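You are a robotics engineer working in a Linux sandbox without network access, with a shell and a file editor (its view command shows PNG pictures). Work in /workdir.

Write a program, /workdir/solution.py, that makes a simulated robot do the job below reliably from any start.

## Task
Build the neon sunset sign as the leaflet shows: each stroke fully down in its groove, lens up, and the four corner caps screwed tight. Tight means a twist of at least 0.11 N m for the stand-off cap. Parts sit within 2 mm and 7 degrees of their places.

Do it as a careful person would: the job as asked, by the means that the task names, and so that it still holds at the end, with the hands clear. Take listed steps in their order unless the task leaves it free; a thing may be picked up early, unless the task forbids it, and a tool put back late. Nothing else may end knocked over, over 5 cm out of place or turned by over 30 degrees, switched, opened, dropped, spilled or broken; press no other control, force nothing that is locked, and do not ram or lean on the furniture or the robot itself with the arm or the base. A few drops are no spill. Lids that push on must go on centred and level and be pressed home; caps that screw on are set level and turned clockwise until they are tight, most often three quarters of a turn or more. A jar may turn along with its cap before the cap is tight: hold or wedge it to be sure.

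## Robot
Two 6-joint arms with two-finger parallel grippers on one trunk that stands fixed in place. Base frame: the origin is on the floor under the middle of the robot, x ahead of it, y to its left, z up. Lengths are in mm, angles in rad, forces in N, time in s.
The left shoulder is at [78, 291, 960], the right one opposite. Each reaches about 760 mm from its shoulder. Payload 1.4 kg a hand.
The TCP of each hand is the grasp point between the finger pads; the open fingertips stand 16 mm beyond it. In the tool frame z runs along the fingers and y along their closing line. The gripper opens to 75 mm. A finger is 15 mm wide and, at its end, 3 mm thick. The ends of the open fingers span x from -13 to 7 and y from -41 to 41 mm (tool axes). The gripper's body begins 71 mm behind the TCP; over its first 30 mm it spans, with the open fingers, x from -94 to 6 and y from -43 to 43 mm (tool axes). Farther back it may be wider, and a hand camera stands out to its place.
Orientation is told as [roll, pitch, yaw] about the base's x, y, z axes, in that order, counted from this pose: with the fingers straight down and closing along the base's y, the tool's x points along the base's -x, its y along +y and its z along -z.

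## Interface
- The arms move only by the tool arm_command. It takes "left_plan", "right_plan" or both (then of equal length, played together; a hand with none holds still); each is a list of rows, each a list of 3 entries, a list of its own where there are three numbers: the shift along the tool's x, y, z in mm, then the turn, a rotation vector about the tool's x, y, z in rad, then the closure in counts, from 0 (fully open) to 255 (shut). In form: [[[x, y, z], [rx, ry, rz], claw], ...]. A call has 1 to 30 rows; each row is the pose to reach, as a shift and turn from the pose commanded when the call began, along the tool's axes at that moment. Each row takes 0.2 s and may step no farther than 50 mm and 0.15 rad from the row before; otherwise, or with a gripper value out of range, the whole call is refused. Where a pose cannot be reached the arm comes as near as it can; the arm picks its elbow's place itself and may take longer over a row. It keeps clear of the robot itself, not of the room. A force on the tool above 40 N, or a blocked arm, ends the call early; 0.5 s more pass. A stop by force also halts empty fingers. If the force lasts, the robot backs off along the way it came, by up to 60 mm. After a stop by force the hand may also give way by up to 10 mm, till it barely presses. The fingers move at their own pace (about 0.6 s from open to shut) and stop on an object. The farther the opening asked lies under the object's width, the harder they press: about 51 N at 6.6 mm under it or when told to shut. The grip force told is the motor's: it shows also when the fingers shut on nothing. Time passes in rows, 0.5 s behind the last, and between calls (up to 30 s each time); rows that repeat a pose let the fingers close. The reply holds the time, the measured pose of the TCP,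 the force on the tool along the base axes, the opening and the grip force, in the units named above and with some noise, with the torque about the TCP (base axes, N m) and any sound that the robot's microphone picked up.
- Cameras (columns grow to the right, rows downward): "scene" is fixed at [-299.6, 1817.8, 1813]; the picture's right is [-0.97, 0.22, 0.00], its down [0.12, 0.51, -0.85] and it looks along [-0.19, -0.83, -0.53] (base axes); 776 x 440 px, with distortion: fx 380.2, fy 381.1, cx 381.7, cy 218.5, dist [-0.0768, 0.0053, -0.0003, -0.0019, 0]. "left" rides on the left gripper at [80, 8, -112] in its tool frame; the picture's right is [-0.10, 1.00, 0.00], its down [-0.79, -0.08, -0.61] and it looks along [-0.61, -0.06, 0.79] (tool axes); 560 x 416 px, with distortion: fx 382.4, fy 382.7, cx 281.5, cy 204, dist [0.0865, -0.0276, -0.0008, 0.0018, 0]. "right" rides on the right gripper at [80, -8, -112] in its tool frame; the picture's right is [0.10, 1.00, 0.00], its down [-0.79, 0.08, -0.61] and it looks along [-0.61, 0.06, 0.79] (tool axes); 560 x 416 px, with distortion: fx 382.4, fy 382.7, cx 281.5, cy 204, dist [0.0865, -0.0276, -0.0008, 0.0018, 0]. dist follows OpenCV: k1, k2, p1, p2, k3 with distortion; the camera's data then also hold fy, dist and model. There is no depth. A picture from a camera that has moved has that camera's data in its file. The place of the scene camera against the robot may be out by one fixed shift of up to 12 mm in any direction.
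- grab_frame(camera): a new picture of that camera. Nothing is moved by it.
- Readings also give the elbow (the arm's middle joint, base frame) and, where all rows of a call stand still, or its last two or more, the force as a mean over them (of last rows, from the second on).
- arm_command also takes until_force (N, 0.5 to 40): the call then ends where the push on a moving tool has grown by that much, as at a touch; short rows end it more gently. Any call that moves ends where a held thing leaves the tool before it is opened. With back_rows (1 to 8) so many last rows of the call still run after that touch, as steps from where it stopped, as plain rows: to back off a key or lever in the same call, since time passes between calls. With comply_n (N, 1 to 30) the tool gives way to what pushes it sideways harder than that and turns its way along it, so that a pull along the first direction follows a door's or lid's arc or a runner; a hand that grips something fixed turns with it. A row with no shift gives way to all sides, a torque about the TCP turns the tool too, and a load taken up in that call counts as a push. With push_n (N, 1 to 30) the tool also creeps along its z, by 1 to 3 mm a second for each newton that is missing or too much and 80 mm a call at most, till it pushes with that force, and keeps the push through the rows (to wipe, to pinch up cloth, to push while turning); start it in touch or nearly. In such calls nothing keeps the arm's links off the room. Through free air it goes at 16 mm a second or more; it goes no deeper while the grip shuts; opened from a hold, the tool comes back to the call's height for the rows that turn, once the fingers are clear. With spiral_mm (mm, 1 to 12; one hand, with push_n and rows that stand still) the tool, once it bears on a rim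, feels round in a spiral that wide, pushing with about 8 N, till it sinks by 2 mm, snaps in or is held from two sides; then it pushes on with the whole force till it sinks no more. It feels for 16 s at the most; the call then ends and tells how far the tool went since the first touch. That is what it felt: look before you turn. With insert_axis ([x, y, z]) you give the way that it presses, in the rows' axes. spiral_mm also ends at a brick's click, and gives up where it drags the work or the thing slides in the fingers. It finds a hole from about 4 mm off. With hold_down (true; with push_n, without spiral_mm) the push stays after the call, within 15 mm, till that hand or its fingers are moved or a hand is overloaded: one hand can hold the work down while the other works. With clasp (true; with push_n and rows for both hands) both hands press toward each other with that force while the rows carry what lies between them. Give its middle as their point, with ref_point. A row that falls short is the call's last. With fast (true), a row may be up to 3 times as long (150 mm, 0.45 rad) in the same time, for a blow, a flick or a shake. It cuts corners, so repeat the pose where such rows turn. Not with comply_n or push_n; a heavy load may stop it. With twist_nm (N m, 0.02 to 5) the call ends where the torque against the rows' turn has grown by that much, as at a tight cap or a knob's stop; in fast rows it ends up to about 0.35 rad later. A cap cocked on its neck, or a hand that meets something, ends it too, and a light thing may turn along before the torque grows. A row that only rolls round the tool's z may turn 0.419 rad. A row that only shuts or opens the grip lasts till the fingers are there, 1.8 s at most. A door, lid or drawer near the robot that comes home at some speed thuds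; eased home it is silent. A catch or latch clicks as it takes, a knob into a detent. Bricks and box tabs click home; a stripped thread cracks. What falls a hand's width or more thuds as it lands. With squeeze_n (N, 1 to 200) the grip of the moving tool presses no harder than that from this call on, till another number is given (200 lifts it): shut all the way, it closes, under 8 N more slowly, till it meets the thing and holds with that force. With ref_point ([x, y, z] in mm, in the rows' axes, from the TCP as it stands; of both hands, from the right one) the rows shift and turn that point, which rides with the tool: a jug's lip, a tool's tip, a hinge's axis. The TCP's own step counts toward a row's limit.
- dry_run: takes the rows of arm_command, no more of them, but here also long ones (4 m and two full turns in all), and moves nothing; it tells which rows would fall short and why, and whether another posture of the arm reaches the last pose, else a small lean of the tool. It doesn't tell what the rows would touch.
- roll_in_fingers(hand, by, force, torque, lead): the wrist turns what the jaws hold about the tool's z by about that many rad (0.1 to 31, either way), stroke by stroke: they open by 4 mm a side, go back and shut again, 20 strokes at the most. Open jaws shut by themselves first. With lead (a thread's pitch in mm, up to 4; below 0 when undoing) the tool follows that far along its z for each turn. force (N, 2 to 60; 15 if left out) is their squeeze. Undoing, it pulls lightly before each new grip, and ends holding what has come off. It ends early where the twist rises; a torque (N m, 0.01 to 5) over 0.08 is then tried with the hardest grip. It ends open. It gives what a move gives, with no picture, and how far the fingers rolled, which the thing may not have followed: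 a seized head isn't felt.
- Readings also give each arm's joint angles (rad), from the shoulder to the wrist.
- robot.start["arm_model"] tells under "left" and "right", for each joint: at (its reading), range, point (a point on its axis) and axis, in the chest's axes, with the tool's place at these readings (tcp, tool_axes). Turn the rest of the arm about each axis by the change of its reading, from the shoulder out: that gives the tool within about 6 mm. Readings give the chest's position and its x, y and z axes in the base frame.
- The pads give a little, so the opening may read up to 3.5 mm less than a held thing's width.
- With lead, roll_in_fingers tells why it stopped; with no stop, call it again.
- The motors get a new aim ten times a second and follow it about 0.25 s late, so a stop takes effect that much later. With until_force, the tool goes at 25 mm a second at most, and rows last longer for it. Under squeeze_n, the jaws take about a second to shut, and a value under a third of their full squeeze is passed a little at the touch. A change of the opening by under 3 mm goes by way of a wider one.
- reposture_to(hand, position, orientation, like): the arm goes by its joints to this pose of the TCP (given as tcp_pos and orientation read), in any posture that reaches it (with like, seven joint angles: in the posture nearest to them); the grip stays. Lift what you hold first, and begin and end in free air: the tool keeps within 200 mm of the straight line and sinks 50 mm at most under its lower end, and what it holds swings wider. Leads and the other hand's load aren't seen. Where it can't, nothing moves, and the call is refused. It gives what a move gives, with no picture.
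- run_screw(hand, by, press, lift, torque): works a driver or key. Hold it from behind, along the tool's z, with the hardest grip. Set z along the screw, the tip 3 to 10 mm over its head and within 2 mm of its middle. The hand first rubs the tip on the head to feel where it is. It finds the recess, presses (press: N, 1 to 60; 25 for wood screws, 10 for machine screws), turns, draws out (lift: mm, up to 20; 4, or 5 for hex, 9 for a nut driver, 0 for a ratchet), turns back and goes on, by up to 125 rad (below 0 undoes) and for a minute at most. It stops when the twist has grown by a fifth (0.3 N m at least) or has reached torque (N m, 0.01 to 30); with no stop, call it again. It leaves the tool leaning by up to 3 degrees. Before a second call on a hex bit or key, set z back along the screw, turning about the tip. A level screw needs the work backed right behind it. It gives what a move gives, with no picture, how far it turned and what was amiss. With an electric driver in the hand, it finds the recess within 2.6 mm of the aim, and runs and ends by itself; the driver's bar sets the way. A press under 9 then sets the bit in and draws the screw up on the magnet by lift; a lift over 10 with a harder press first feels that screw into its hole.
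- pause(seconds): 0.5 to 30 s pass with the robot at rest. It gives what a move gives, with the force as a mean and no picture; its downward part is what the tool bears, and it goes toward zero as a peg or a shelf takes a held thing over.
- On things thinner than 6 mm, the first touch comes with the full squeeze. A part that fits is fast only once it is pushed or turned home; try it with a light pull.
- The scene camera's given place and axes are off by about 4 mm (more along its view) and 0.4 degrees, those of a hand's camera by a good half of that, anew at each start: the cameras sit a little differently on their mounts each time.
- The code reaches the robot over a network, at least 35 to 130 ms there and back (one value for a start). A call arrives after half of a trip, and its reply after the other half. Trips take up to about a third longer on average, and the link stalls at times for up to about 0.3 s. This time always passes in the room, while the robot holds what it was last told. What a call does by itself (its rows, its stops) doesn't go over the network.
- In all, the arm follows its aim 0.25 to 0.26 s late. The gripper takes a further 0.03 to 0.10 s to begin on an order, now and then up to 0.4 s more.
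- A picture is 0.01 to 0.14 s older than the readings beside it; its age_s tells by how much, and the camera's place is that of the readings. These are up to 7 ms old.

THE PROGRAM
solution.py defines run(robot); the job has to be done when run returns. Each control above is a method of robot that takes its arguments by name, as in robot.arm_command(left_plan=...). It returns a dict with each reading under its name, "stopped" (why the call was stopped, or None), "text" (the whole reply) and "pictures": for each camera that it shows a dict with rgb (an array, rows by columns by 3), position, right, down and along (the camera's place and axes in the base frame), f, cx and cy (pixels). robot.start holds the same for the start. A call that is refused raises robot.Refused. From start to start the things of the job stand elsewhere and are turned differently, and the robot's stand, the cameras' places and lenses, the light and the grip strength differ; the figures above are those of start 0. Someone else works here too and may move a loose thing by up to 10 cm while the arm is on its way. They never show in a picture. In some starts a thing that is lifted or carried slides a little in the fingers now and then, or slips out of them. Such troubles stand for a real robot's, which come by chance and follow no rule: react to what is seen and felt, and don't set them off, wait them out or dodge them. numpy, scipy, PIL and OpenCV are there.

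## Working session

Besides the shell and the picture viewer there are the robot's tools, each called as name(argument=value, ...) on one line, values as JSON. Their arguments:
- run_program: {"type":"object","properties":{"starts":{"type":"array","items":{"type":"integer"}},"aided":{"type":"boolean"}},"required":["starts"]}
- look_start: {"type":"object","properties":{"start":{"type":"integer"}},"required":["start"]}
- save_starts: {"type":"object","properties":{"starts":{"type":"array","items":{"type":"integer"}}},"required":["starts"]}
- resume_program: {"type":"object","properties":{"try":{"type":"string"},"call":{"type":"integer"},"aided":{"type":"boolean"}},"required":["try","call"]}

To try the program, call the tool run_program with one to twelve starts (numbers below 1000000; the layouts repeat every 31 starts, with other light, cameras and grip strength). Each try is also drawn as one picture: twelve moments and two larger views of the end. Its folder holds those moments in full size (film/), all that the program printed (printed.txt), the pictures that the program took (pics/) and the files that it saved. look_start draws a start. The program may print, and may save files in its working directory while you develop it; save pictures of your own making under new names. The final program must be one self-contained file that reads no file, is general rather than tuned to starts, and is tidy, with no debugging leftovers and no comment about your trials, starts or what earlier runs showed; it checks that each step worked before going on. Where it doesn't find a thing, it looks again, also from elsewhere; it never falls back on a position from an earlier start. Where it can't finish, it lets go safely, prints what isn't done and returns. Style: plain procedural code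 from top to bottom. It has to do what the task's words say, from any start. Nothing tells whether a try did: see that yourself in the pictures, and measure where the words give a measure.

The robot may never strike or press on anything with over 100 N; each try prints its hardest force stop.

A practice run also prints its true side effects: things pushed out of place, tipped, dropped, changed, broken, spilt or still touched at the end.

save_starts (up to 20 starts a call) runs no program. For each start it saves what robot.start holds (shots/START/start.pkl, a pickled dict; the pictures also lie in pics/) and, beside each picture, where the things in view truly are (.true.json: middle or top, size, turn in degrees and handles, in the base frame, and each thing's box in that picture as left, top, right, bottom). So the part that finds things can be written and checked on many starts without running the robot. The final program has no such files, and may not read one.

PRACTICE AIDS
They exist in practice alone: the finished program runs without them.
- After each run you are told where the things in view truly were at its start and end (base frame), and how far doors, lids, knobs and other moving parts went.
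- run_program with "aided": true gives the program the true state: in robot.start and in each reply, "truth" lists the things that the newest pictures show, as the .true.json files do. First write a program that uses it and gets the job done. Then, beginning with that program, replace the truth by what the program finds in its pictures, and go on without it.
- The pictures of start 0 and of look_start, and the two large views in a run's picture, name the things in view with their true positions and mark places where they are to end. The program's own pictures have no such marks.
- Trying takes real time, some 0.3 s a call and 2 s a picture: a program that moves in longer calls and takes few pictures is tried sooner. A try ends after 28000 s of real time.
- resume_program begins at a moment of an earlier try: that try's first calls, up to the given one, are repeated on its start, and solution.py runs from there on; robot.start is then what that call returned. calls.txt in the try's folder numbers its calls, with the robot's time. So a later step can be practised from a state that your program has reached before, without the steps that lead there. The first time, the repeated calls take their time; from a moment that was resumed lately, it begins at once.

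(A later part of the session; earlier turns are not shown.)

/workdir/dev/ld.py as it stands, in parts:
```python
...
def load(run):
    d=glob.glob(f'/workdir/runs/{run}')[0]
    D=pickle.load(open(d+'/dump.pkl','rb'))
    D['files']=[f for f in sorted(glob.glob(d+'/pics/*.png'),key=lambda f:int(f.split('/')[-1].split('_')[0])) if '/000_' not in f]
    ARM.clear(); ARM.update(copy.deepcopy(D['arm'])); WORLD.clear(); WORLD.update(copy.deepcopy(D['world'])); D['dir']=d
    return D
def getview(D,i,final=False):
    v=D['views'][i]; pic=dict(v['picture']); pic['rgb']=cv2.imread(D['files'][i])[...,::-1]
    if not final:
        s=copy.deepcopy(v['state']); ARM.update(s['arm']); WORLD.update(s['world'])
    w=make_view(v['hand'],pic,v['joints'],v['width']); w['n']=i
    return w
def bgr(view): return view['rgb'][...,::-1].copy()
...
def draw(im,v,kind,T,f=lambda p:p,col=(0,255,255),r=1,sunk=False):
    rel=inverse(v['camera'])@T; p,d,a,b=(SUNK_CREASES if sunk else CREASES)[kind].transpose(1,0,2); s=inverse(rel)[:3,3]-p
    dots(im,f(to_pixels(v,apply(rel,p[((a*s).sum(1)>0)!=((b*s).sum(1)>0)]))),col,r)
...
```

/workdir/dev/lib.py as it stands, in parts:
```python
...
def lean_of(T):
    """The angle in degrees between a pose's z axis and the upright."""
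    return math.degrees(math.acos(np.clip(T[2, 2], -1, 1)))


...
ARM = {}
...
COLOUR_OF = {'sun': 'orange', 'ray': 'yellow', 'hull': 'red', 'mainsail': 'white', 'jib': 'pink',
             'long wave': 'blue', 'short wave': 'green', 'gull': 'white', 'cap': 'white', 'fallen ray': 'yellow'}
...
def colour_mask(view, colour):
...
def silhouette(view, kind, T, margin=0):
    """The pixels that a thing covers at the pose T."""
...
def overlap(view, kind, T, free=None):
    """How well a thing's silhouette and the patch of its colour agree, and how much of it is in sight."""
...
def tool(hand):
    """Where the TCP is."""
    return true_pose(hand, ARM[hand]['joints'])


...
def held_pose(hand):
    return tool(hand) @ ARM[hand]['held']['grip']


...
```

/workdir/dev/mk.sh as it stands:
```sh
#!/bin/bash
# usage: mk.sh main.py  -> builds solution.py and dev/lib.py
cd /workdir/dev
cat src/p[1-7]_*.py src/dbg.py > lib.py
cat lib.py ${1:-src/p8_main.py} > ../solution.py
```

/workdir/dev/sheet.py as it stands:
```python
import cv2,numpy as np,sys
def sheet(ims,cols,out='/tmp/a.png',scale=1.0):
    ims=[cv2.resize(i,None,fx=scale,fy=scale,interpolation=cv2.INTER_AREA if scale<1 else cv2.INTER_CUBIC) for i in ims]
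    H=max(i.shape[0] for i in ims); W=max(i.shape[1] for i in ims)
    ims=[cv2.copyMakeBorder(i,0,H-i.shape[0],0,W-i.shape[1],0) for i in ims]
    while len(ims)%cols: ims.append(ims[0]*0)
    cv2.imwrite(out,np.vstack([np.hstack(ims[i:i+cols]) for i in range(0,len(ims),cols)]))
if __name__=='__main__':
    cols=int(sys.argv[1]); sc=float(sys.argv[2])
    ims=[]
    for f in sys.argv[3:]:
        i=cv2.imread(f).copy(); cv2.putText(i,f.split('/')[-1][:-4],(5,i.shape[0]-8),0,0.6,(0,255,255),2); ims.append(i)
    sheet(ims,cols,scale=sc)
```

run_program(starts=[15,19,11,5], aided=true)

```text
start 15: the program ran to its end; ended at 735 s after 473 calls; force stops 0; side effects: none; picture: runs/019_start15/film.png
truly, at the start (base frame, mm): grooved backboard middle [530.0, -10.0, 760.0], turned -90.0 degrees; neon sun middle [399.0, 459.0, 748.0], turned -171.0 degrees; neon ray middle [612.0, 343.0, 748.0], turned -134.0 degrees; neon ray middle [566.0, 255.0, 748.0], turned -35.0 degrees; neon ray middle [435.0, -238.0, 748.0], turned 45.0 degrees; neon ray middle [432.0, -417.0, 748.0], turned 172.0 degrees; neon ray middle [718.0, -193.0, 748.0], turned 95.0 degrees; neon hull middle [528.0, -326.0, 748.0], turned 25.0 degrees; neon mainsail middle [709.0, 259.0, 748.0], turned -2.0 degrees; neon jib middle [609.0, -242.0, 748.0], turned -59.0 degrees; long neon wave middle [399.0, 298.0, 748.0], turned 136.0 degrees; long neon wave middle [437.0, -336.0, 748.0], turned -72.0 degrees; long neon wave middle [491.0, 285.0, 748.0], turned -141.0 degrees; short neon wave middle [604.0, -424.0, 748.0], turned 8.0 degrees; short neon wave middle [478.0, 204.0, 748.0], turned -31.0 degrees; neon gull middle [627.0, -348.0, 748.0], turned -104.0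 degrees
truly, at the end (base frame, mm): grooved backboard middle [424.0, 2.0, 760.0], turned -90.0 degrees; neon sun middle [425.0, 68.0, 774.0], turned -91.0 degrees; neon ray middle [463.0, 110.0, 774.0], turned -144.0 degrees; neon ray middle [427.0, 136.0, 774.0], turned -109.0 degrees; neon ray middle [417.0, -237.0, 748.0], turned 22.0 degrees; neon ray middle [572.0, 59.0, 744.0], turned 101.0 degrees; neon ray middle [718.0, -193.0, 748.0], turned 95.0 degrees; neon hull middle [528.0, -326.0, 748.0], turned 25.0 degrees; neon jib middle [609.0, -242.0, 748.0], turned -59.0 degrees; long neon wave middle [399.0, 298.0, 748.0], turned 136.0 degrees; long neon wave middle [438.0, -336.0, 748.0], turned -72.0 degrees; long neon wave middle [491.0, 285.0, 748.0], turned -141.0 degrees; short neon wave middle [604.0, -424.0, 748.0], turned 8.0 degrees; short neon wave middle [372.0, 385.0, 748.0], turned 2.0 degrees; neon gull middle [627.0, -348.0, 748.0], turned -104.0 degrees; neon gull middle [454.0, 382.0, 748.0], turned -101.0 degrees

start 19: the program ran to its end; ended at 787 s after 495 calls; force stops 0; side effects: none; picture: runs/019_start19/film.png
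truly, at the start (base frame, mm): grooved backboard middle [535.0, -59.0, 760.0], turned -179.0 degrees; neon sun middle [610.0, 417.0, 748.0], turned -34.0 degrees; neon ray middle [432.0, 369.0, 748.0], turned -3.0 degrees; neon ray middle [339.0, 464.0, 748.0], turned 57.0 degrees; neon ray middle [328.0, -416.0, 748.0], turned -131.0 degrees; neon ray middle [414.0, -415.0, 748.0], turned -1.0 degrees; neon hull middle [669.0, -386.0, 748.0], turned -98.0 degrees; neon mainsail middle [632.0, 125.0, 748.0], turned 8.0 degrees; neon jib middle [567.0, -355.0, 748.0], turned 115.0 degrees; long neon wave middle [520.0, 176.0, 748.0], turned -119.0 degrees; long neon wave middle [479.0, -375.0, 748.0], turned 90.0 degrees; long neon wave middle [399.0, 280.0, 748.0], turned 18.0 degrees; short neon wave middle [422.0, -246.0, 748.0], turned 75.0 degrees; short neon wave middle [568.0, 299.0, 748.0], turned -85.0 degrees; neon gull middle [363.0, -280.0, 748.0], turned 22.0 degrees; neon gull middle [378.0, 203.0, 748.0], turned -159.0 degrees
truly, at the end (base frame, mm): grooved backboard middle [514.0, -152.0, 760.0], turned 135.0 degrees; neon sun middle [560.0, -200.0, 774.0], turned 135.0 degrees; neon ray middle [394.0, 64.0, 748.0], turned 160.0 degrees; neon ray middle [339.0, 464.0, 748.0], turned 57.0 degrees; neon ray middle [328.0, -416.0, 748.0], turned -131.0 degrees; neon ray middle [793.0, -210.0, 748.0], turned -44.0 degrees; neon hull middle [669.0, -386.0, 748.0], turned -98.0 degrees; neon mainsail middle [632.0, 125.0, 748.0], turned 8.0 degrees; neon jib middle [396.0, -346.0, 748.0], turned 120.0 degrees; long neon wave middle [520.0, 176.0, 748.0], turned -119.0 degrees; long neon wave middle [399.0, 280.0, 748.0], turned 18.0 degrees;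 short neon wave middle [322.0, 132.0, 748.0], turned -100.0 degrees; short neon wave middle [568.0, 299.0, 748.0], turned -85.0 degrees; neon gull middle [363.0, -280.0, 748.0], turned 22.0 degrees; neon gull middle [378.0, 203.0, 748.0], turned -159.0 degrees; stand-off cap middle [324.0, -323.0, 747.0], turned 40.0 degrees

start 11: the program ran to its end; ended at 845 s after 560 calls; force stops 0; side effects: none; picture: runs/019_start11/film.png
truly, at the start (base frame, mm): grooved backboard middle [601.0, 8.0, 760.0], turned 87.0 degrees; neon sun middle [524.0, 511.0, 748.0], turned -170.0 degrees; neon ray middle [359.0, 365.0, 748.0], turned 146.0 degrees; neon ray middle [413.0, 164.0, 748.0], turned -174.0 degrees; neon ray middle [693.0, -331.0, 748.0], turned -29.0 degrees; neon ray middle [367.0, -38.0, 748.0], turned -49.0 degrees; neon ray middle [375.0, -281.0, 748.0], turned 12.0 degrees; neon hull middle [521.0, -291.0, 748.0], turned -24.0 degrees; neon mainsail middle [625.0, 364.0, 748.0], turned -177.0 degrees; neon jib middle [377.0, -208.0, 748.0], turned 8.0 degrees; long neon wave middle [357.0, 519.0, 748.0], turned 161.0 degrees; long neon wave middle [628.0, -230.0, 748.0], turned 86.0 degrees; long neon wave middle [432.0, 421.0, 748.0], turned 163.0 degrees; short neon wave middle [472.0, -211.0, 748.0], turned 2.0 degrees; short neon wave middle [567.0, 416.0, 748.0], turned 95.0 degrees; neon gull middle [371.0, -133.0, 748.0], turned 168.0 degrees
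truly, at the end (base frame, mm): grooved backboard middle [433.0, 5.0, 760.0], turned 87.0 degrees; neon sun middle [430.0, -62.0, 774.0], turned 88.0 degrees; neon ray middle [514.0, 303.0, 748.0], turned 20.0 degrees; neon ray middle [693.0, -331.0, 748.0], turned -29.0 degrees; neon ray middle [375.0, -281.0, 748.0], turned 12.0 degrees; neon hull middle [521.0, -291.0, 748.0], turned -24.0 degrees; neon mainsail middle [625.0, 364.0, 748.0], turned -177.0 degrees; neon jib middle [443.0, -344.0, 748.0], turned 40.0 degrees; long neon wave middle [361.0, 518.0, 748.0], turned 161.0 degrees; long neon wave middle [376.0, -222.0, 748.0], turned 175.0 degrees; long neon wave middle [432.0, 421.0, 748.0], turned 163.0 degrees; short neon wave middle [472.0, -211.0, 748.0], turned 2.0 degrees; short neon wave middle [567.0, 416.0, 748.0], turned 95.0 degrees; neon gull middle [392.0, -366.0, 748.0], turned 34.0 degrees; neon gull middle [426.0, 252.0, 748.0], turned -57.0 degrees; stand-off cap middle [540.0, -247.0, 747.0], turned 157.0 degrees

start 5: the program ran to its end; ended at 728 s after 465 calls; force stops 0; side effects: none; picture: runs/019_start5/film.png
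truly, at the start (base frame, mm): grooved backboard middle [396.0, -61.0, 760.0], turned -92.0 degrees; neon sun middle [669.0, 370.0, 748.0], turned 130.0 degrees; neon ray middle [331.0, 148.0, 748.0], turned 14.0 degrees; neon ray middle [603.0, 20.0, 748.0], turned -175.0 degrees; neon ray middle [444.0, -412.0, 748.0], turned 71.0 degrees; neon ray middle [561.0, -213.0, 748.0], turned -44.0 degrees; neon ray middle [343.0, -388.0, 748.0], turned -53.0 degrees; neon hull middle [678.0, -336.0, 748.0], turned 5.0 degrees; neon mainsail middle [630.0, 231.0, 748.0], turned -143.0 degrees; neon jib middle [381.0, -292.0, 748.0], turned -162.0 degrees; long neon wave middle [271.0, 243.0, 748.0], turned 10.0 degrees; long neon wave middle [265.0, -403.0, 748.0], turned 111.0 degrees; long neon wave middle [400.0, 299.0, 748.0], turned 53.0 degrees; short neon wave middle [287.0, -300.0, 748.0], turned -35.0 degrees; short neon wave middle [532.0, 408.0, 748.0], turned -54.0 degrees; neon gull middle [444.0, 376.0, 748.0], turned 139.0 degrees
truly, at the end (base frame, mm): grooved backboard middle [398.0, -62.0, 760.0], turned -93.0 degrees; neon sun middle [401.0, 4.0, 774.0], turned -92.0 degrees; neon ray middle [441.0, 44.0, 774.0], turned 34.0 degrees; neon ray middle [603.0, 20.0, 748.0], turned -175.0 degrees; neon ray middle [407.0, 72.0, 774.0], turned -111.0 degrees; neon ray middle [453.0, 2.0, 774.0], turned -3.0 degrees; neon ray middle [343.0, -388.0, 748.0], turned -53.0 degrees; neon mainsail middle [630.0, 231.0, 748.0], turned -143.0 degrees; neon jib middle [381.0, -292.0, 748.0], turned -162.0 degrees; long neon wave middle [271.0, 243.0, 748.0], turned 10.0 degrees; long neon wave middle [403.0, 297.0, 748.0], turned 59.0 degrees; short neon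 wave middle [287.0, -300.0, 748.0], turned -35.0 degrees; short neon wave middle [532.0, 408.0, 748.0], turned -54.0 degrees; neon gull middle [444.0, 376.0, 748.0], turned 139.0 degrees; stand-off cap middle [227.0, -182.0, 747.0], turned -158.0 degrees; stand-off cap middle [230.0, -24.0, 747.0], turned 147.0 degrees
```

```bash
cd /workdir/runs; for s in 15 5; do echo == $s; grep -E 'GROOVE|TOPPLED|RESULT|STAND|fallen \[|PLAN fallen|FAILED|DROPPED|STOPPED|ARRANGE|PULL|AWAY|RAKE|SLID' 019_start$s/log.txt | sed "s/np.float64//g; s/'neon ray', //; s/, \[7..\.0, 7..\.0\]//; s/ c[0-9]* / /" | cut -c1-150; done
```

```text
== 15
[108 v30] ARRANGE [532.4, -26.38] -91.86 [427.4, -11.38] -91.86
[108 v30] AWAY short wave [486.53, 190.04] [388.0, 376.0]
[129 v34] AWAY cap [379.35, -154.88] [484.0, -296.0]
[147 v38] AWAY cap [375.01, -81.07] [484.0, -416.0]
[164 v42] AWAY cap [362.77, -2.03] [532.0, 352.0]
[186 v46] PULL 0 left [-74.25, 10.61, 0.0] tilt 8
[203 v48] PULL 1 right [-74.99, 1.45, 0.0] tilt 0
[223 v50] GROOVE topple 0
[251 v55] TOPPLED ([320.0, -296.0, 744.0], 1.0, 90) 1
[254 v56]   fallen [0.58, 0.41] ([320.0, -296.0, 744.0], 1.0, 90)
[257 v57]   fallen [0.38, 0.32] ([320.0, -296.0, 744.0], 1.0, 90)
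[260 v58]   fallen [0.46, 0.43] ([320.0, -296.0, 744.0], 1.0, 90)
[260 v58] PLAN fallen ray ('right', 1.1, [313.0, -306.0, 741.0], 'tilt', 39, 'skew', 0, '')
[269 v61] STAND UP right [0.2, 0.86, -0.44]
[285 v63] RESULT ([513.0, -234.0, 748.0], 142.0, 0) 0
[285 v63] GROOVE topple 1
[305 v68] TOPPLED ([354.0, -280.0, 744.0], 121.0, 90) 1
[308 v69]   fallen [0.56, 0.56] ([354.0, -280.0, 744.0], 121.0, 90)
[315 v70]   fallen [0.5, 0.4] ([354.0, -280.0, 744.0], 121.0, 90)
[319 v71]   fallen [0.35, 0.26] ([354.0, -280.0, 744.0], 121.0, 90)
[319 v71] PLAN fallen ray ('right', 1.5, [346.0, -291.0, 741.0], 'tilt', 8, 'skew', 0, [364.0, -392.0])
[338 v75] PLAN fallen ray ('right', 1.0, [363.0, -390.0, 740.0], 'tilt', 39, 'skew', 0, '')
[344 v78] STAND UP right [0.26, 0.94, -0.03]
[361 v80] RESULT ([513.0, -233.0, 748.0], 142.0, 0) 0
[361 v80] GROOVE topple 2
[383 v85] TOPPLED ([334.0, -401.0, 744.0], 121.0, 90) 1
[386 v86]   fallen [0.5, 0.53] ([334.0, -401.0, 744.0], 121.0, 90)
[389 v87]   fallen [0.35, 0.4] ([334.0, -401.0, 744.0], 121.0, 90)
[393 v88]   fallen [0.28, 0.42] ([334.0, -401.0, 744.0], 121.0, 90)
[393 v88] PLAN fallen ray ('right', 2.2, [324.0, -411.0, 741.0], 'tilt', 32, 'skew', 0, '')
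[409 v91] STAND UP right [-0.71, 7.71, -0.31]
[424 v93] RESULT ([514.0, -234.0, 748.0], 142.0, 0) 0
[424 v93] GROOVE topple 3
[448 v98] TOPPLED ([392.0, -347.0, 744.0], -159.0, 90) 1
[451 v99]   fallen [0.58, 0.48] ([392.0, -347.0, 744.0], -159.0, 90)
[454 v100]   fallen [0.29, 0.43] ([392.0, -347.0, 744.0], -159.0, 90)
[458 v101]   fallen [0.33, 0.3] ([392.0, -347.0, 744.0], -159.0, 90)
[458 v101] PLAN fallen ray ('right', 1.2, [384.0, -359.0, 741.0], 'tilt', 39, 'skew', 0, '')
[465 v104] STAND UP right [-0.23, 0.83, 0.18]
[481 v106] RESULT ([511.0, -233.0, 748.0], 142.0, 0) 0
[481 v106] GROOVE topple 4
[492 v110] SLID
[509 v112] TOPPLED ([572.0, 59.0, 744.0], 101.0, 90) 0
[509 v112] GROOVE topple 5
[536 v117] TOPPLED ([465.0, -245.0, 744.0], -178.0, 90) 1
[539 v118]   fallen [0.39, 0.55] ([465.0, -245.0, 744.0], -178.0, 90)
[541 v119]   fallen [0.24, 0.42] ([465.0, -245.0, 744.0], -178.0, 90)
[541 v119] PLAN fallen ray ('right', 3.5, [459.0, -260.0, 741.0], 'tilt', 46, 'skew', 0, '')
[549 v122] STAND UP right [-0.34, -11.65, -0.21]
[567 v124] RESULT ([417.0, -237.0, 748.0], 22.0, 0) 0
[567 v124] GROOVE 0 sun
[656 v136] GROOVE 1 ray
[688 v141] GROOVE 2 ray
[734 v151] GROOVE check []
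== 5
[107 v30] ARRANGE [398.43, -69.84] -93.98 [398.43, -69.84] -93.98
[107 v30] GROOVE topple 0
[139 v35] TOPPLED ([426.0, 138.0, 744.0], 162.0, 90) 1
[141 v36]   fallen [0.52, 0.57] ([426.0, 138.0, 744.0], 162.0, 90)
[144 v37]   fallen [0.38, 0.35] ([426.0, 138.0, 744.0], 162.0, 90)
[148 v38]   fallen [0.47, 0.3] ([426.0, 138.0, 744.0], 162.0, 90)
[148 v38] PLAN fallen ray ('left', 1.4, [433.0, 129.0, 740.0], 'tilt', 0, 'skew', 0, [484.0, 256.0])
[165 v42] PLAN fallen ray ('left', 0.9, [484.0, 256.0, 740.0], 'tilt', 39, 'skew', 0, '')
[177 v45] STAND UP left [0.31, 0.79, 0.44]
[192 v47] RESULT ([449.0, 169.0, 748.0], -179.0, 0) 0
[192 v47] GROOVE topple 1
[219 v52] TOPPLED ([468.0, 298.0, 744.0], 21.0, 90) 1
[222 v53]   fallen [0.5, 0.72] ([468.0, 298.0, 744.0], 21.0, 90)
[225 v54]   fallen [0.35, 0.43] ([468.0, 298.0, 744.0], 21.0, 90)
[225 v54] PLAN fallen ray ('left', 2.3, [479.0, 289.0, 740.0], 'tilt', 32, 'skew', 0, '')
[235 v57] STAND UP left [0.21, 7.81, 0.2]
[254 v59] RESULT ([449.0, 171.0, 748.0], -179.0, 0) 0
[254 v59] GROOVE topple 2
[283 v64] TOPPLED ([469.0, 143.0, 744.0], -37.0, 90) 1
[286 v65]   fallen [0.5, 0.48] ([469.0, 143.0, 744.0], -37.0, 90)
[288 v66]   fallen [0.31, 0.42] ([469.0, 143.0, 744.0], -37.0, 90)
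[293 v67]   fallen [0.33, 0.35] ([469.0, 143.0, 744.0], -37.0, 90)
[293 v67] PLAN fallen ray ('left', 1.4, [477.0, 133.0, 740.0], 'tilt', 8, 'skew', 0, [484.0, 256.0])
[311 v71] PLAN fallen ray ('left', 0.9, [483.0, 256.0, 740.0], 'tilt', 39, 'skew', 0, '')
[322 v74] STAND UP left [0.01, 0.73, -0.28]
[338 v76] RESULT ([450.0, 170.0, 748.0], 1.0, 0) 0
[338 v76] GROOVE topple 3
[365 v81] TOPPLED ([518.0, 255.0, 744.0], -159.0, 90) 1
[368 v82]   fallen [0.53, 0.7] ([518.0, 255.0, 744.0], -159.0, 90)
[371 v83]   fallen [0.34, 0.43] ([518.0, 255.0, 744.0], -159.0, 90)
[371 v83] PLAN fallen ray ('left', 2.5, [527.0, 245.0, 740.0], 'tilt', 32, 'skew', 0, '')
[383 v86] SLID
[383 v86] STAND UP left [0.02, 7.34, 0.02]
[402 v88] RESULT ([449.0, 171.0, 748.0], 1.0, 0) 0
[402 v88] GROOVE topple 4
[424 v92] STOPPED None
[424 v93] TOPPLED ([237.0, 315.0, 744.0], 142.0, 90) 1
[430 v94]   fallen [0.54, 0.42] ([237.0, 315.0, 744.0], 142.0, 90)
[433 v94] STOPPED None
[433 v95]   fallen [0.36, 0.37] ([237.0, 315.0, 744.0], 142.0, 90)
[436 v95] STOPPED None
[436 v96]   fallen [0.32, 0.34] ([237.0, 315.0, 744.0], 142.0, 90)
[436 v96] PLAN fallen ray ('left', 2.3, [248.0, 309.0, 741.0], 'tilt', 32, 'skew', 0, '')
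[439 v96] STOPPED None
[440 v97] STOPPED None
[440 v98] STOPPED None
[445 v98] PLAN fallen ray ('left', 3.8, [248.0, 310.0, 741.0], 'tilt', 32, 'skew', 0, '')
[455 v101] STAND UP left [0.05, 7.62, 0.31]
[472 v103] RESULT ([450.0, 171.0, 748.0], 1.0, 0) 0
[472 v103] GROOVE topple 5
[487 v107] SLID
[497 v108] TOPPLED ([526.0, 205.0, 744.0], 162.0, 90) 1
[499 v109]   fallen [0.7, 0.49] ([526.0, 205.0, 744.0], 162.0, 90)
[502 v110]   fallen [0.38, 0.32] ([526.0, 205.0, 744.0], 162.0, 90)
[502 v110] PLAN fallen ray ('left', 1.4, [534.0, 190.0, 740.0], 'tilt', 0, 'skew', 0, [484.0, 256.0])
[525 v114] PLAN fallen ray ('left', 0.9, [482.0, 256.0, 740.0], 'tilt', 39, 'skew', 0, '')
[536 v117] STAND UP left [0.06, 0.68, 0.01]
[552 v119] RESULT ([452.0, 170.0, 748.0], 2.0, 0) 0
[552 v119] GROOVE 0 sun
[607 v128] GROOVE 1 ray
[640 v133] GROOVE 2 ray
[671 v138] GROOVE 3 ray
[728 v148] GROOVE check []
```

```bash
cd /workdir/runs; for s in 19 11; do echo == $s; grep -E 'TOPPLED|RESULT|STAND|FAILED|DROPPED|STOPPED|ARRANGE|PULL|AWAY|RAKE|SLID|None' 019_start$s/log.txt | grep -v ' grip\|locate' | sed "s/np.float64//g; s/'neon ray', //; s/, \[7..\.0, 7..\.0\]//; s/ c[0-9]* / /" | cut -c1-150; done; grep TEXT 019_start5/log.txt | cut -c1-200 | head -4; python3 ../dev/ins.py '019_*' | grep -v topple
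```

```text
== 19
[110 v30] ARRANGE [528.85, -56.79] -179.22 [513.85, -146.79] 132.78
[110 v30] AWAY jib [558.49, -353.03] [388.0, -344.0]
[127 v34] AWAY short wave [415.06, -243.26] [316.0, 136.0]
[149 v38] AWAY cap [463.58, -258.86] [316.0, -320.0]
[167 v42] AWAY cap [433.48, 110.96] [436.0, 448.0]
[188 v46] AWAY cap [609.66, -233.61] [436.0, 160.0]
[209 v50] PULL 2 right [-47.67, -57.9, 0.0] tilt 41
[227 v52] PULL 2 right [-50.19, -55.73, 0.0] tilt 29
[246 v54] PULL 1 left [74.54, 8.27, 0.0] tilt 0
[270 v56] PULL 2 right [-59.18, -17.21, 0.0] tilt 22
[286 v57] STOPPED stopped in row 3 (right hand): the held thing left the tool; the commanded pose is now the measured one
[296 v58] PULL 2 right [-60.91, -18.37, 0.0] tilt 22
[337 v65] TOPPLED ([557.0, 54.0, 744.0], -41.0, 90) 1
[386 v75] STAND UP left [0.05, 0.85, -0.32]
[402 v77] RESULT ([397.0, 63.0, 748.0], -20.0, 0) 0
[423 v82] TOPPLED ([419.0, 95.0, 744.0], 0.0, 90) 1
[438 v87] STAND UP left [0.62, 7.8, 0.76]
[458 v89] RESULT ([399.0, 65.0, 748.0], 160.0, 0) 0
[469 v93] SLID
[480 v94] TOPPLED ([583.0, 220.0, 744.0], 160.0, 90) 1
[503 v100] STAND UP left [-0.15, 7.84, -0.2]
[518 v102] RESULT ([397.0, 65.0, 748.0], 160.0, 0) 0
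[545 v107] TOPPLED ([326.0, -241.0, 744.0], -179.0, 90) 1
[599 v119] STAND UP left [-0.27, 1.0, 0.23]
[618 v121] RESULT ([396.0, 63.0, 748.0], -20.0, 0) 0
[645 v126] TOPPLED ([394.0, 316.0, 744.0], -180.0, 90) 1
[690 v136] STAND UP left [0.01, 0.56, 0.31]
[709 v138] RESULT ([394.0, 64.0, 748.0], 160.0, 0) 0
== 11
[107 v30] ARRANGE [591.32, 6.89] 86.64 [426.32, 6.89] 86.64
[107 v30] AWAY ray [405.16, 163.5] [484.0, 280.0]
[125 v34] AWAY jib [368.78, -207.27] [460.0, -344.0]
[147 v38] AWAY ray [359.09, -37.51] [436.0, 472.0]
[169 v42] AWAY cap [427.74, 85.91] [412.0, 328.0]
[185 v46] AWAY cap [370.48, 61.02] [532.0, 256.0]
[204 v50] AWAY cap [308.81, 17.9] [532.0, -248.0]
[227 v54] AWAY gull [371.64, -148.75] [364.0, -368.0]
[245 v58] AWAY long wave [619.1, -231.5] [364.0, -224.0]
[270 v62] PULL 2 right [-75.0, 0.0, 0.0] tilt 8
[289 v64] PULL 3 left [-74.98, 1.84, 0.0] tilt 8
[312 v66] PULL 2 right [-67.33, 7.68, 0.0] tilt 0
[332 v68] PULL 1 left [-37.42, 30.67, 0.0] tilt 22
[377 v75] TOPPLED ([653.0, 19.0, 744.0], -100.0, 90) 1
[390 v78] PLAN fallen ray None
[398 v79] ARRANGE [421.83, 4.78] 87.21 [421.83, 4.78] 87.21
[433 v86] RAKE fallen ray [644.43, 18.74] [657.69, -8.01, 743.0]
[502 v99] STAND UP left [-0.02, 1.04, 0.37]
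[521 v101] RESULT ([515.0, 209.0, 748.0], 0.0, 0) 0
[542 v106] TOPPLED ([509.0, 297.0, 744.0], -40.0, 90) 1
[772 v146] STAND UP left [0.08, 7.78, -0.32]
[790 v148] RESULT ([514.0, 303.0, 748.0], 20.0, 0) 0
[424 c268 v92] TEXT left hand out of reach, approached as far as the arm can: row 10 (row 10: the arm would meet the robot's body; short by 3.0 mm and 0.052 rad)
[433 c274 v94] TEXT left hand out of reach, approached as far as the arm can: row 10 (row 10: the arm would meet the robot's body; short by 3.0 mm and 0.14 rad)
[436 c278 v95] TEXT left hand out of reach, approached as far as the arm can: row 3 (row 3: the arm would meet the robot's body; short by 5.0 mm and 0.035 rad)
[439 c281 v96] TEXT left hand out of reach, approached as far as the arm can: row 2 (row 2: the arm would meet the robot's body; short by 4.0 mm and 0.122 rad)
== 019_start11
 AWAY@v30 AWAY@v34 AWAY@v38 AWAY@v42 AWAY@v46 AWAY@v50 AWAY@v54 AWAY@v58 PULL@v62 PULL@v64 PULL@v66 PULL@v68
 790 0 sun: P W(-88,1,p9,r14,c1.11) t-3.1 F-5.1 off0.33 off0.57
 845 check []: end 845
== 019_start15
 AWAY@v30 AWAY@v34 AWAY@v38 AWAY@v42 PULL@v46 PULL@v48
 567 0 sun: P W(-88,1,p9,r14,c1.06) t-2.6 NOT_DOWN@v128 W(-92,-1,p9,r14,c1.87) t3.2 t3.7 t4.2 t3.9 NOT_DOWN@v129 P W(-92,-1,p9,r14,c0.46) t-3.8 F-4.4 off1.58 off0.99
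 656 1 ray: P W(180,-1,p9,r14,c0.69) t-4.7 F-4.8 off0.64
 688 2 ray: P W(0,1,p9,r14,c0.66) t-4.4 F-3.7 off0.6 off0.66 off0.6 off0.4
 734 check []: end 734
== 019_start19
 AWAY@v30 AWAY@v34 AWAY@v38 AWAY@v42 AWAY@v46 PULL@v50 PULL@v52 PULL@v54 PULL@v56 STOP(stopped in row 3 (righ)@v57 PULL@v58
 709 0 sun: P(stage) P W(-88,1,p9,r14,c1.23) t-6.1 F-6.8 off0.39 off0.42
 787 check []: end 787
== 019_start5

 552 0 sun: P(stage) P W(-92,-1,p9,r14,c0.88) t-4.5 F-4.8 off0.92
 607 1 ray: P W(180,-1,p9,r14,c0.66) t-5.2 F-5.8 off0.49
 640 2 ray: P W(180,1,p9,r14,c0.7) t-4.7 F-4.4 off0.71
 671 3 ray: P W(180,-1,p9,r14,c0.7) t-4.1 F-4.6 off0.6 off1.12 off0.53 off0.33 off1.17
 728 check []: end 728
```

```bash
cd /workdir/runs; f() { sed -n "/$2/,/$3/p" $1/log.txt | grep -v settle | sed "s/np.float64//g; s/'neon ray', //; s/ c[0-9]* / /" | cut -c1-170 | head -${4:-40}; echo; }; f 019_start15 'GROOVE 0' 'PLAN.*460' 30; f 019_start15 'v110\] SLID' TOPPLED; f 019_start11 'v106\] TOPPLED' 'STAND UP' 80 | grep -v ' grip'
```

```text
[567 v124] GROOVE 0 sun
[567 v124] PLAN sun ('left', 2.0, [415.0, 449.0, 740.0], 'tilt', 0, 'skew', 0, '')
[573 v125]   refit sun [2.24, 0.9, -0.02] -0.19 100 0.98 0.17
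[574 v126]   refit sun [-0.02, -0.24, -0.11] -0.0 89 0.99 0.25
[577 v126] closed 7.9 57.9 level 739.87 miss [-0.62, 0.15, 0.22]
[577 v127]   grip ([0.0, -0.2, -0.0], 0.56, 0.86) ([0.3, -0.1, -0.2], 0.56, 0.86)
[577 v127] WAY 0 -88 1 9 14 1.06
[581 v128]   grip ([0.1, -0.2, 0.0], 0.03, 1.46) ([0.4, -0.1, 0.0], 0.07, 1.41)
[581 v128]   board [1.91, -2.03, 0.67] [-0.1, -0.26, -0.2] 260 0.81
[581 v128]   joints [0.61, 0.88, 1.19, 1.14, 1.86, 1.59]
[582 v128]   I near [-3.14, -2.48, 3.19] [-14.06, 9.1, 0.45]
[585 v128]   I tap [-2.17, -1.8, -2.65] [-14.34, 8.86, -0.1]
[587 v128]   I along [7.66, -6.35, -2.25] [-15.2, 7.53, -1.29]
[587 v128] NOT DOWN
[589 v128] WAY 0 -92 -1 9 14 1.87
[591 v129]   grip ([0.2, -0.1, 0.0], 0.03, 1.46) ([0.8, -0.1, 0.2], 0.24, 1.23)
[591 v129]   board [0.12, 1.85, 0.44] [-0.15, -0.02, 0.27] 219 0.82
[591 v129]   joints [0.43, 0.66, 1.65, 0.65, 1.42, 1.43]
[592 v129]   I near [-3.34, 1.82, 12.21] [14.36, 8.88, 0.19]
[595 v129]   I tap [-5.81, 6.2, 3.19] [15.66, 9.68, -0.24]
[597 v129]   I near [-5.06, 7.65, 3.91] [15.66, 9.53, -0.47]
[599 v129]   I tap [-5.71, 5.87, 3.73] [14.17, 9.25, -0.0]
[602 v129]   I near [-6.21, 5.59, 4.39] [14.32, 9.28, -0.1]
[604 v129]   I tap [-6.39, 2.96, 4.19] [15.34, 9.63, -0.22]
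[607 v129]   I near [-4.97, -1.23, 5.38] [13.96, 9.19, -0.03]
[609 v129]   I tap [-5.48, -2.57, 3.93] [13.29, 8.9, 0.19]
[610 v129] NOT DOWN
[616 v130]   grip ([-0.0, -0.2, -0.0], 0.13, 1.36) ([-0.8, -0.3, -0.1], 0.12, 1.37)
[618 v130] DOWN sun [0.06, -2.39, 11.73]
[622 v130] PLAN sun ('left', 2.0, [412.0, 206.0, 740.0], 'tilt', 8, 'skew', 0, '')

[492 v110] SLID
[493 v110] DOWN ray [1.83, 1.23, 1.11]
[498 v110] SEARCH ray [580.0, 40.0, 740.0]
[506 v111]   take_in ray [('fallen ray', [574.0, 42.0, 740.0], 0.38)]
[509 v112]   take_in ray [('ray', [574.0, 41.0, 740.0], 0.76), ('fallen ray', [580.0, 243.0, 740.0], 0.58)]
[509 v112] TOPPLED ([572.0, 59.0, 744.0], 101.0, 90, [740.0, 748.0]) 0

[542 v106] TOPPLED ([509.0, 297.0, 744.0], -40.0, 90, [740.0, 748.0]) 1
[545 v107]   fallen [0.46, 0.47] ([509.0, 297.0, 744.0], -40.0, 90, [740.0, 748.0])
[547 v108]   fallen [0.27, 0.42] ([509.0, 297.0, 744.0], -40.0, 90, [740.0, 748.0])
[551 v109]   fallen [0.25, 0.39] ([509.0, 297.0, 744.0], -40.0, 90, [740.0, 748.0])
[551 v109] PLAN fallen ray ('left', 1.6, [500.0, 296.0, 740.0], 'tilt', 8, 'skew', 0, [364.0, 256.0])
[554 v110]   refit fallen ray [-0.95, 1.37, -0.11] 0.61 48 1.0 0.29
[555 v111]   refit fallen ray [0.03, -0.4, -0.38] -0.12 48 1.0 0.3
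[558 v111] closed 33.0 55.3 level 739.71 miss [-0.5, 1.88, -0.42]
[566 v113] DOWN fallen ray [-1.9, -0.94, -0.48]
[571 v113] PLAN fallen ray ('left', 1.0, [362.0, 255.0, 740.0], 'tilt', 39, 'skew', 0, '')
[578 v114]   refit fallen ray [-1.53, 2.15, 0.51] 0.28 39 0.85 0.48
[579 v115]   refit fallen ray [0.21, 0.25, 0.07] -0.33 41 0.89 0.48
[587 v115] closed 44.6 0.0 level 740.58 miss [-2.01, 0.28, -4.13]
[592 v115] PLAN fallen ray ('left', 2.5, [361.0, 257.0, 741.0], 'tilt', 39, 'skew', 0, '')
[593 v116]   refit fallen ray [-0.38, -1.0, 0.23] 0.11 40 0.87 0.5
[595 v117]   refit fallen ray [0.43, -0.63, -0.01] -0.36 41 0.89 0.49
[602 v117] closed 45.2 0.0 level 740.79 miss [0.3, -0.01, -3.92]
[607 v117] PLAN fallen ray ('left', 4.0, [361.0, 256.0, 741.0], 'tilt', 39, 'skew', 0, '')
[609 v118]   refit fallen ray [-0.2, 0.56, 0.14] -0.1 40 0.87 0.51
[610 v119]   refit fallen ray [-0.03, 0.1, -0.06] 0.33 45 0.98 0.5
[618 v119] closed 44.6 0.5 level 740.87 miss [-1.93, 1.09, -3.69]
[622 v119] PLAN fallen ray ('left', 5.5, [361.0, 257.0, 741.0], 'tilt', 39, 'skew', 0, '')
[624 v120]   refit fallen ray [-0.08, -0.45, 0.07] -0.36 43 0.93 0.5
[626 v121]   refit fallen ray [0.1, 0.95, -0.09] 0.25 41 0.89 0.51
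[633 v121] closed 44.8 0.0 level 740.86 miss [-2.1, -0.33, -3.34]
[638 v121] PLAN fallen ray ('left', 7.0, [361.0, 257.0, 741.0], 'tilt', 39, 'skew', 0, '')
[639 v122]   refit fallen ray [-0.14, -0.23, 0.11] -0.05 42 0.91 0.48
[641 v123]   refit fallen ray [0.15, -0.31, -0.07] -0.12 41 0.89 0.5
[649 v123] closed 44.8 0.1 level 740.9 miss [-1.58, -0.36, -3.36]
[653 v123] PLAN fallen ray ('left', 1.9, [361.0, 256.0, 741.0], 'tilt', 8, 'skew', 0, [316.0, 424.0])
[656 v124]   refit fallen ray [0.62, -1.05, 0.01] 0.25 52 1.0 0.27
[658 v125]   refit fallen ray [0.22, -0.22, -0.55] -0.09 52 1.0 0.21
[660 v125] closed 32.8 55.2 level 740.36 miss [0.51, -0.11, 1.3]
[664 v127] DOWN fallen ray [-1.0, -0.63, -0.23]
[669 v127] PLAN fallen ray ('left', 8.5, [315.0, 423.0, 740.0], 'tilt', 39, 'skew', 0, '')
[672 v128]   refit fallen ray [-2.11, 1.45, 0.27] 0.48 41 0.89 0.5
[673 v129]   refit fallen ray [0.1, 0.09, 0.26] 0.37 40 0.87 0.49
[681 v129] closed 44.5 0.1 level 740.54 miss [-2.73, -0.76, -3.77]
[686 v129] PLAN fallen ray ('left', 2.0, [313.0, 425.0, 741.0], 'tilt', 8, 'skew', 0, [316.0, 424.0])
[688 v130]   refit fallen ray [1.71, -0.98, 0.27] -0.4 52 1.0 0.34
[690 v131]   refit fallen ray [-0.01, -0.21, -0.16] -0.36 52 1.0 0.3
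[693 v131] closed 32.6 55.0 level 740.65 miss [0.76, 0.11, 0.54]
[697 v133] DOWN fallen ray [-1.26, -0.86, -0.05]
[701 v133] PLAN fallen ray ('left', 10.0, [315.0, 423.0, 740.0], 'tilt', 39, 'skew', 0, '')
[704 v134]   refit fallen ray [-2.42, 1.11, 0.29] 0.47 42 0.91 0.48
[706 v135]   refit fallen ray [0.2, -0.1, 0.1] 0.13 39 0.85 0.56
[714 v135] closed 44.1 0.2 level 740.39 miss [-1.59, 0.33, -6.31]
[718 v135] PLAN fallen ray ('left', 11.5, [313.0, 424.0, 740.0], 'tilt', 39, 'skew', 0, '')
[720 v136]   refit fallen ray [0.69, -1.32, 0.37] -0.12 40 0.87 0.5
[722 v137]   refit fallen ray [-0.23, 0.44, -0.02] 0.12 42 0.91 0.5
[729 v137] closed 44.4 0.0 level 740.73 miss [-0.94, 0.31, -5.91]
[734 v137] PLAN fallen ray ('left', 13.0, [313.0, 423.0, 741.0], 'tilt', 39, 'skew', 0, '')
[735 v138]   refit fallen ray [-0.14, -0.33, 0.09] -0.11 42 0.91 0.5
[737 v139]   refit fallen ray [0.08, 0.46, 0.05] 0.01 42 0.91 0.41
[745 v139] closed 44.3 0.1 level 740.88 miss [-1.91, -0.85, -4.22]
[749 v139] PLAN fallen ray ('left', 2.0, [313.0, 423.0, 741.0], 'tilt', 8, 'skew', 0, [316.0, 424.0])
[752 v140]   refit fallen ray [1.35, -0.33, 0.01] 0.13 52 1.0 0.3
[754 v141]   refit fallen ray [-0.03, 0.28, -0.27] -0.14 52 1.0 0.25
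[757 v141] closed 32.8 55.1 level 740.62 miss [0.95, 0.7, 1.93]
[760 v143] DOWN fallen ray [-1.57, -0.04, -0.21]
[766 v143] PLAN fallen ray ('left', 14.5, [314.0, 424.0, 740.0], 'tilt', 32, 'skew', 0, '')
[768 v144]   refit fallen ray [-1.01, 0.68, 0.34] -0.95 42 0.91 0.49
[770 v145]   refit fallen ray [0.04, 0.16, 0.03] 0.57 36 0.78 0.58
[772 v145] closed 32.9 54.9 level 740.38 miss [-0.22, -0.13, 0.78]
[772 v146] STAND UP left [0.08, 7.78, -0.32]
```

```bash
cd /workdir/dev; python3 -c "
from ld import *
D=load('019_start15'); ims=[]
for i in (127,128,129,130):
    v=getview(D,i); im=bgr(v); h=v['hand']; draw(im,v,'sun',held_pose(h)); ims.append(im[:300]); print(overlap(v,'sun',held_pose(h)), [(t['centre'],t['tilt'],t['foot_top_z']) for t in D['views'][i]['truth'] if 'sun' in t['name']], held_pose(h)[:3,3].round(1), lean_of(held_pose(h)))
for i in (111,112): ims.append(bgr(getview(D,i))[:300])
sheet(ims,3,scale=0.85)"
```

```text
(np.float64(0.8478713339640492), np.float64(0.645920303605313)) [([400.0, 458.0, 748.0], 2, [740.0, 757.0])] [417.9 447.5 739.9] 0.02987540310460621
(np.float64(0.40559942569992824), np.float64(0.6364326375711575)) [([421.0, 66.0, 796.0], 5, [784.0, 808.0])] [426.7  52.7 797.5] 16.336008874139775
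(np.float64(0.40355821736832836), np.float64(0.6350411132194813)) [([423.0, 66.0, 796.0], 31, [767.0, 824.0])] [428.9  54.6 795.7] 16.31169120890556
(np.float64(0.5232597623089983), np.float64(0.6350411132194813)) [([401.0, 218.0, 755.0], 22, [734.0, 776.0])] [412.  205.3 752.6] 0.3502250296746263
```

View /tmp/a.png

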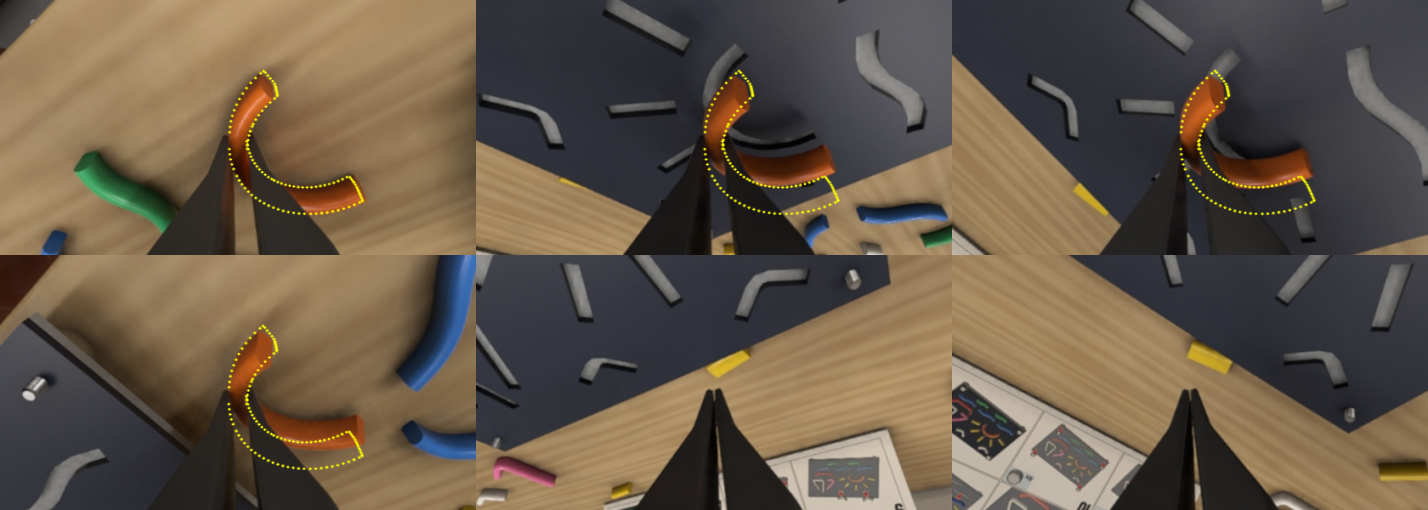

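```bash
cd /workdir/dev; ./mk.sh; cat > t.py <<'E'
from ld import *
lib.log=lambda *a:None
def cover(v,kind,T):
    s=cv2.erode(silhouette(v,kind,T),np.ones((3,3),np.uint8))&v['free']
    return (s&colour_mask(v,COLOUR_OF[kind])).sum()/max(s.sum(),1), s.sum()
res={}
for r in sorted(glob.glob('/workdir/runs/01[6789]_*')):
    D=load(r.split('/')[-1]); first=None
    for i,V in enumerate(D['views']):
        held=V['state']['arm'][V['hand']]['held']
        if not held: first=None; continue
        v=getview(D,i); h=v['hand']; held=ARM[h]['held']; k=held['kind']
        if first is None or first[0]!=k: first=(k,i,held['grip'].copy(),cover(v,k,held_pose(h))); continue
        c=cover(v,k,tool(h)@first[2])
        res.setdefault(k,[]).append((first[3][0],c[0],c[1],r[-11:],i))
for k,r in res.items():
    a=np.array([x[:3] for x in r]); print(k,len(r),'pick',np.percentile(a[:,0],[0,5,50]).round(2),'hover',np.percentile(a[:,1],[0,5,50]).round(2),'n',np.percentile(a[:,2],[0,50]))
    print('    ',[(round(float(x[0]),2),round(float(x[1]),2),x[3],x[4]) for x in sorted(r,key=lambda x:x[1]-x[0])[:5]])
E
python3 t.py
```

```text
sun 28 pick [0.44 0.65 0.89] hover [0.45 0.47 0.84] n [4283.  5000.5]
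     [(0.9, 0.45, '019_start15', 129), (0.9, 0.46, '019_start15', 128), (0.9, 0.63, '019_start15', 130), (0.92, 0.83, '019_start11', 152), (0.93, 0.84, '018_start23', 33)]
ray 89 pick [0.03 0.28 0.93] hover [0.08 0.54 0.84] n [ 696. 1190.]
     [(0.97, 0.12, '/019_start5', 34), (0.89, 0.08, '019_start15', 110), (0.88, 0.5, '/019_start5', 63), (0.81, 0.46, '019_start19', 64), (1.0, 0.68, '/016_start6', 48)]
hull 37 pick [0.6  0.81 0.88] hover [0.69 0.73 0.87] n [3740. 4967.]
     [(0.87, 0.69, '/016_start6', 100), (0.87, 0.71, '/016_start6', 98), (0.87, 0.73, '/016_start6', 96), (0.96, 0.87, '/016_start7', 67), (0.91, 0.82, '018_start28', 76)]
mainsail 21 pick [0.69 0.69 0.86] hover [0.54 0.7  0.93] n [ 6485. 10473.]
     [(0.8, 0.54, '/016_start0', 88), (0.91, 0.75, '/016_start6', 111), (0.82, 0.7, '/016_start2', 120), (0.97, 0.88, '/016_start7', 73), (0.99, 0.92, '/016_start4', 89)]
jib 26 pick [0.84 0.84 0.94] hover [0.04 0.63 0.93] n [2225.  4443.5]
     [(0.84, 0.04, '019_start11', 89), (0.92, 0.68, '018_start23', 49), (0.84, 0.61, '019_start11', 88), (0.92, 0.71, '018_start23', 50), (0.98, 0.91, '019_start19', 34)]
long wave 48 pick [0.53 0.55 0.75] hover [0.04 0.47 0.83] n [ 725. 3235.]
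     [(0.55, 0.04, '/016_start5', 140), (0.55, 0.1, '/016_start5', 142), (0.55, 0.41, '/016_start5', 138), (0.94, 0.81, '/016_start5', 134), (0.71, 0.6, '019_start11', 62)]
short wave 23 pick [0.72 0.77 0.85] hover [0.74 0.78 0.85] n [1873. 2135.]
     [(0.86, 0.74, '/016_start6', 148), (0.93, 0.85, '/016_start7', 106), (0.86, 0.79, '/016_start6', 146), (0.96, 0.89, '/016_start4', 123), (0.94, 0.88, '019_start19', 38)]
gull 68 pick [0.17 0.62 0.81] hover [0.17 0.51 0.92] n [ 988.  3146.5]
     [(0.79, 0.27, '/016_start7', 127), (0.86, 0.54, '/016_start6', 168), (0.8, 0.49, '/016_start4', 143), (0.92, 0.65, '018_start28', 105), (0.93, 0.69, '/016_start7', 133)]
cap 86 pick [0.39 0.4  0.59] hover [0.37 0.46 0.7 ] n [2372. 2678.]
     [(0.47, 0.37, '018_start28', 131), (0.55, 0.48, '018_start28', 123), (0.6, 0.54, '/016_start2', 203), (0.6, 0.55, '/016_start2', 201), (0.66, 0.61, '019_start19', 42)]
fallen ray 12 pick [0.06 0.49 0.94] hover [0.81 0.86 0.98] n [2144.  2956.5]
     [(0.98, 0.9, '/019_start5', 114), (0.99, 0.99, '019_start11', 127), (1.0, 1.0, '019_start15', 75), (1.0, 1.0, '019_start19', 114), (0.98, 0.99, '019_start11', 133)]
```

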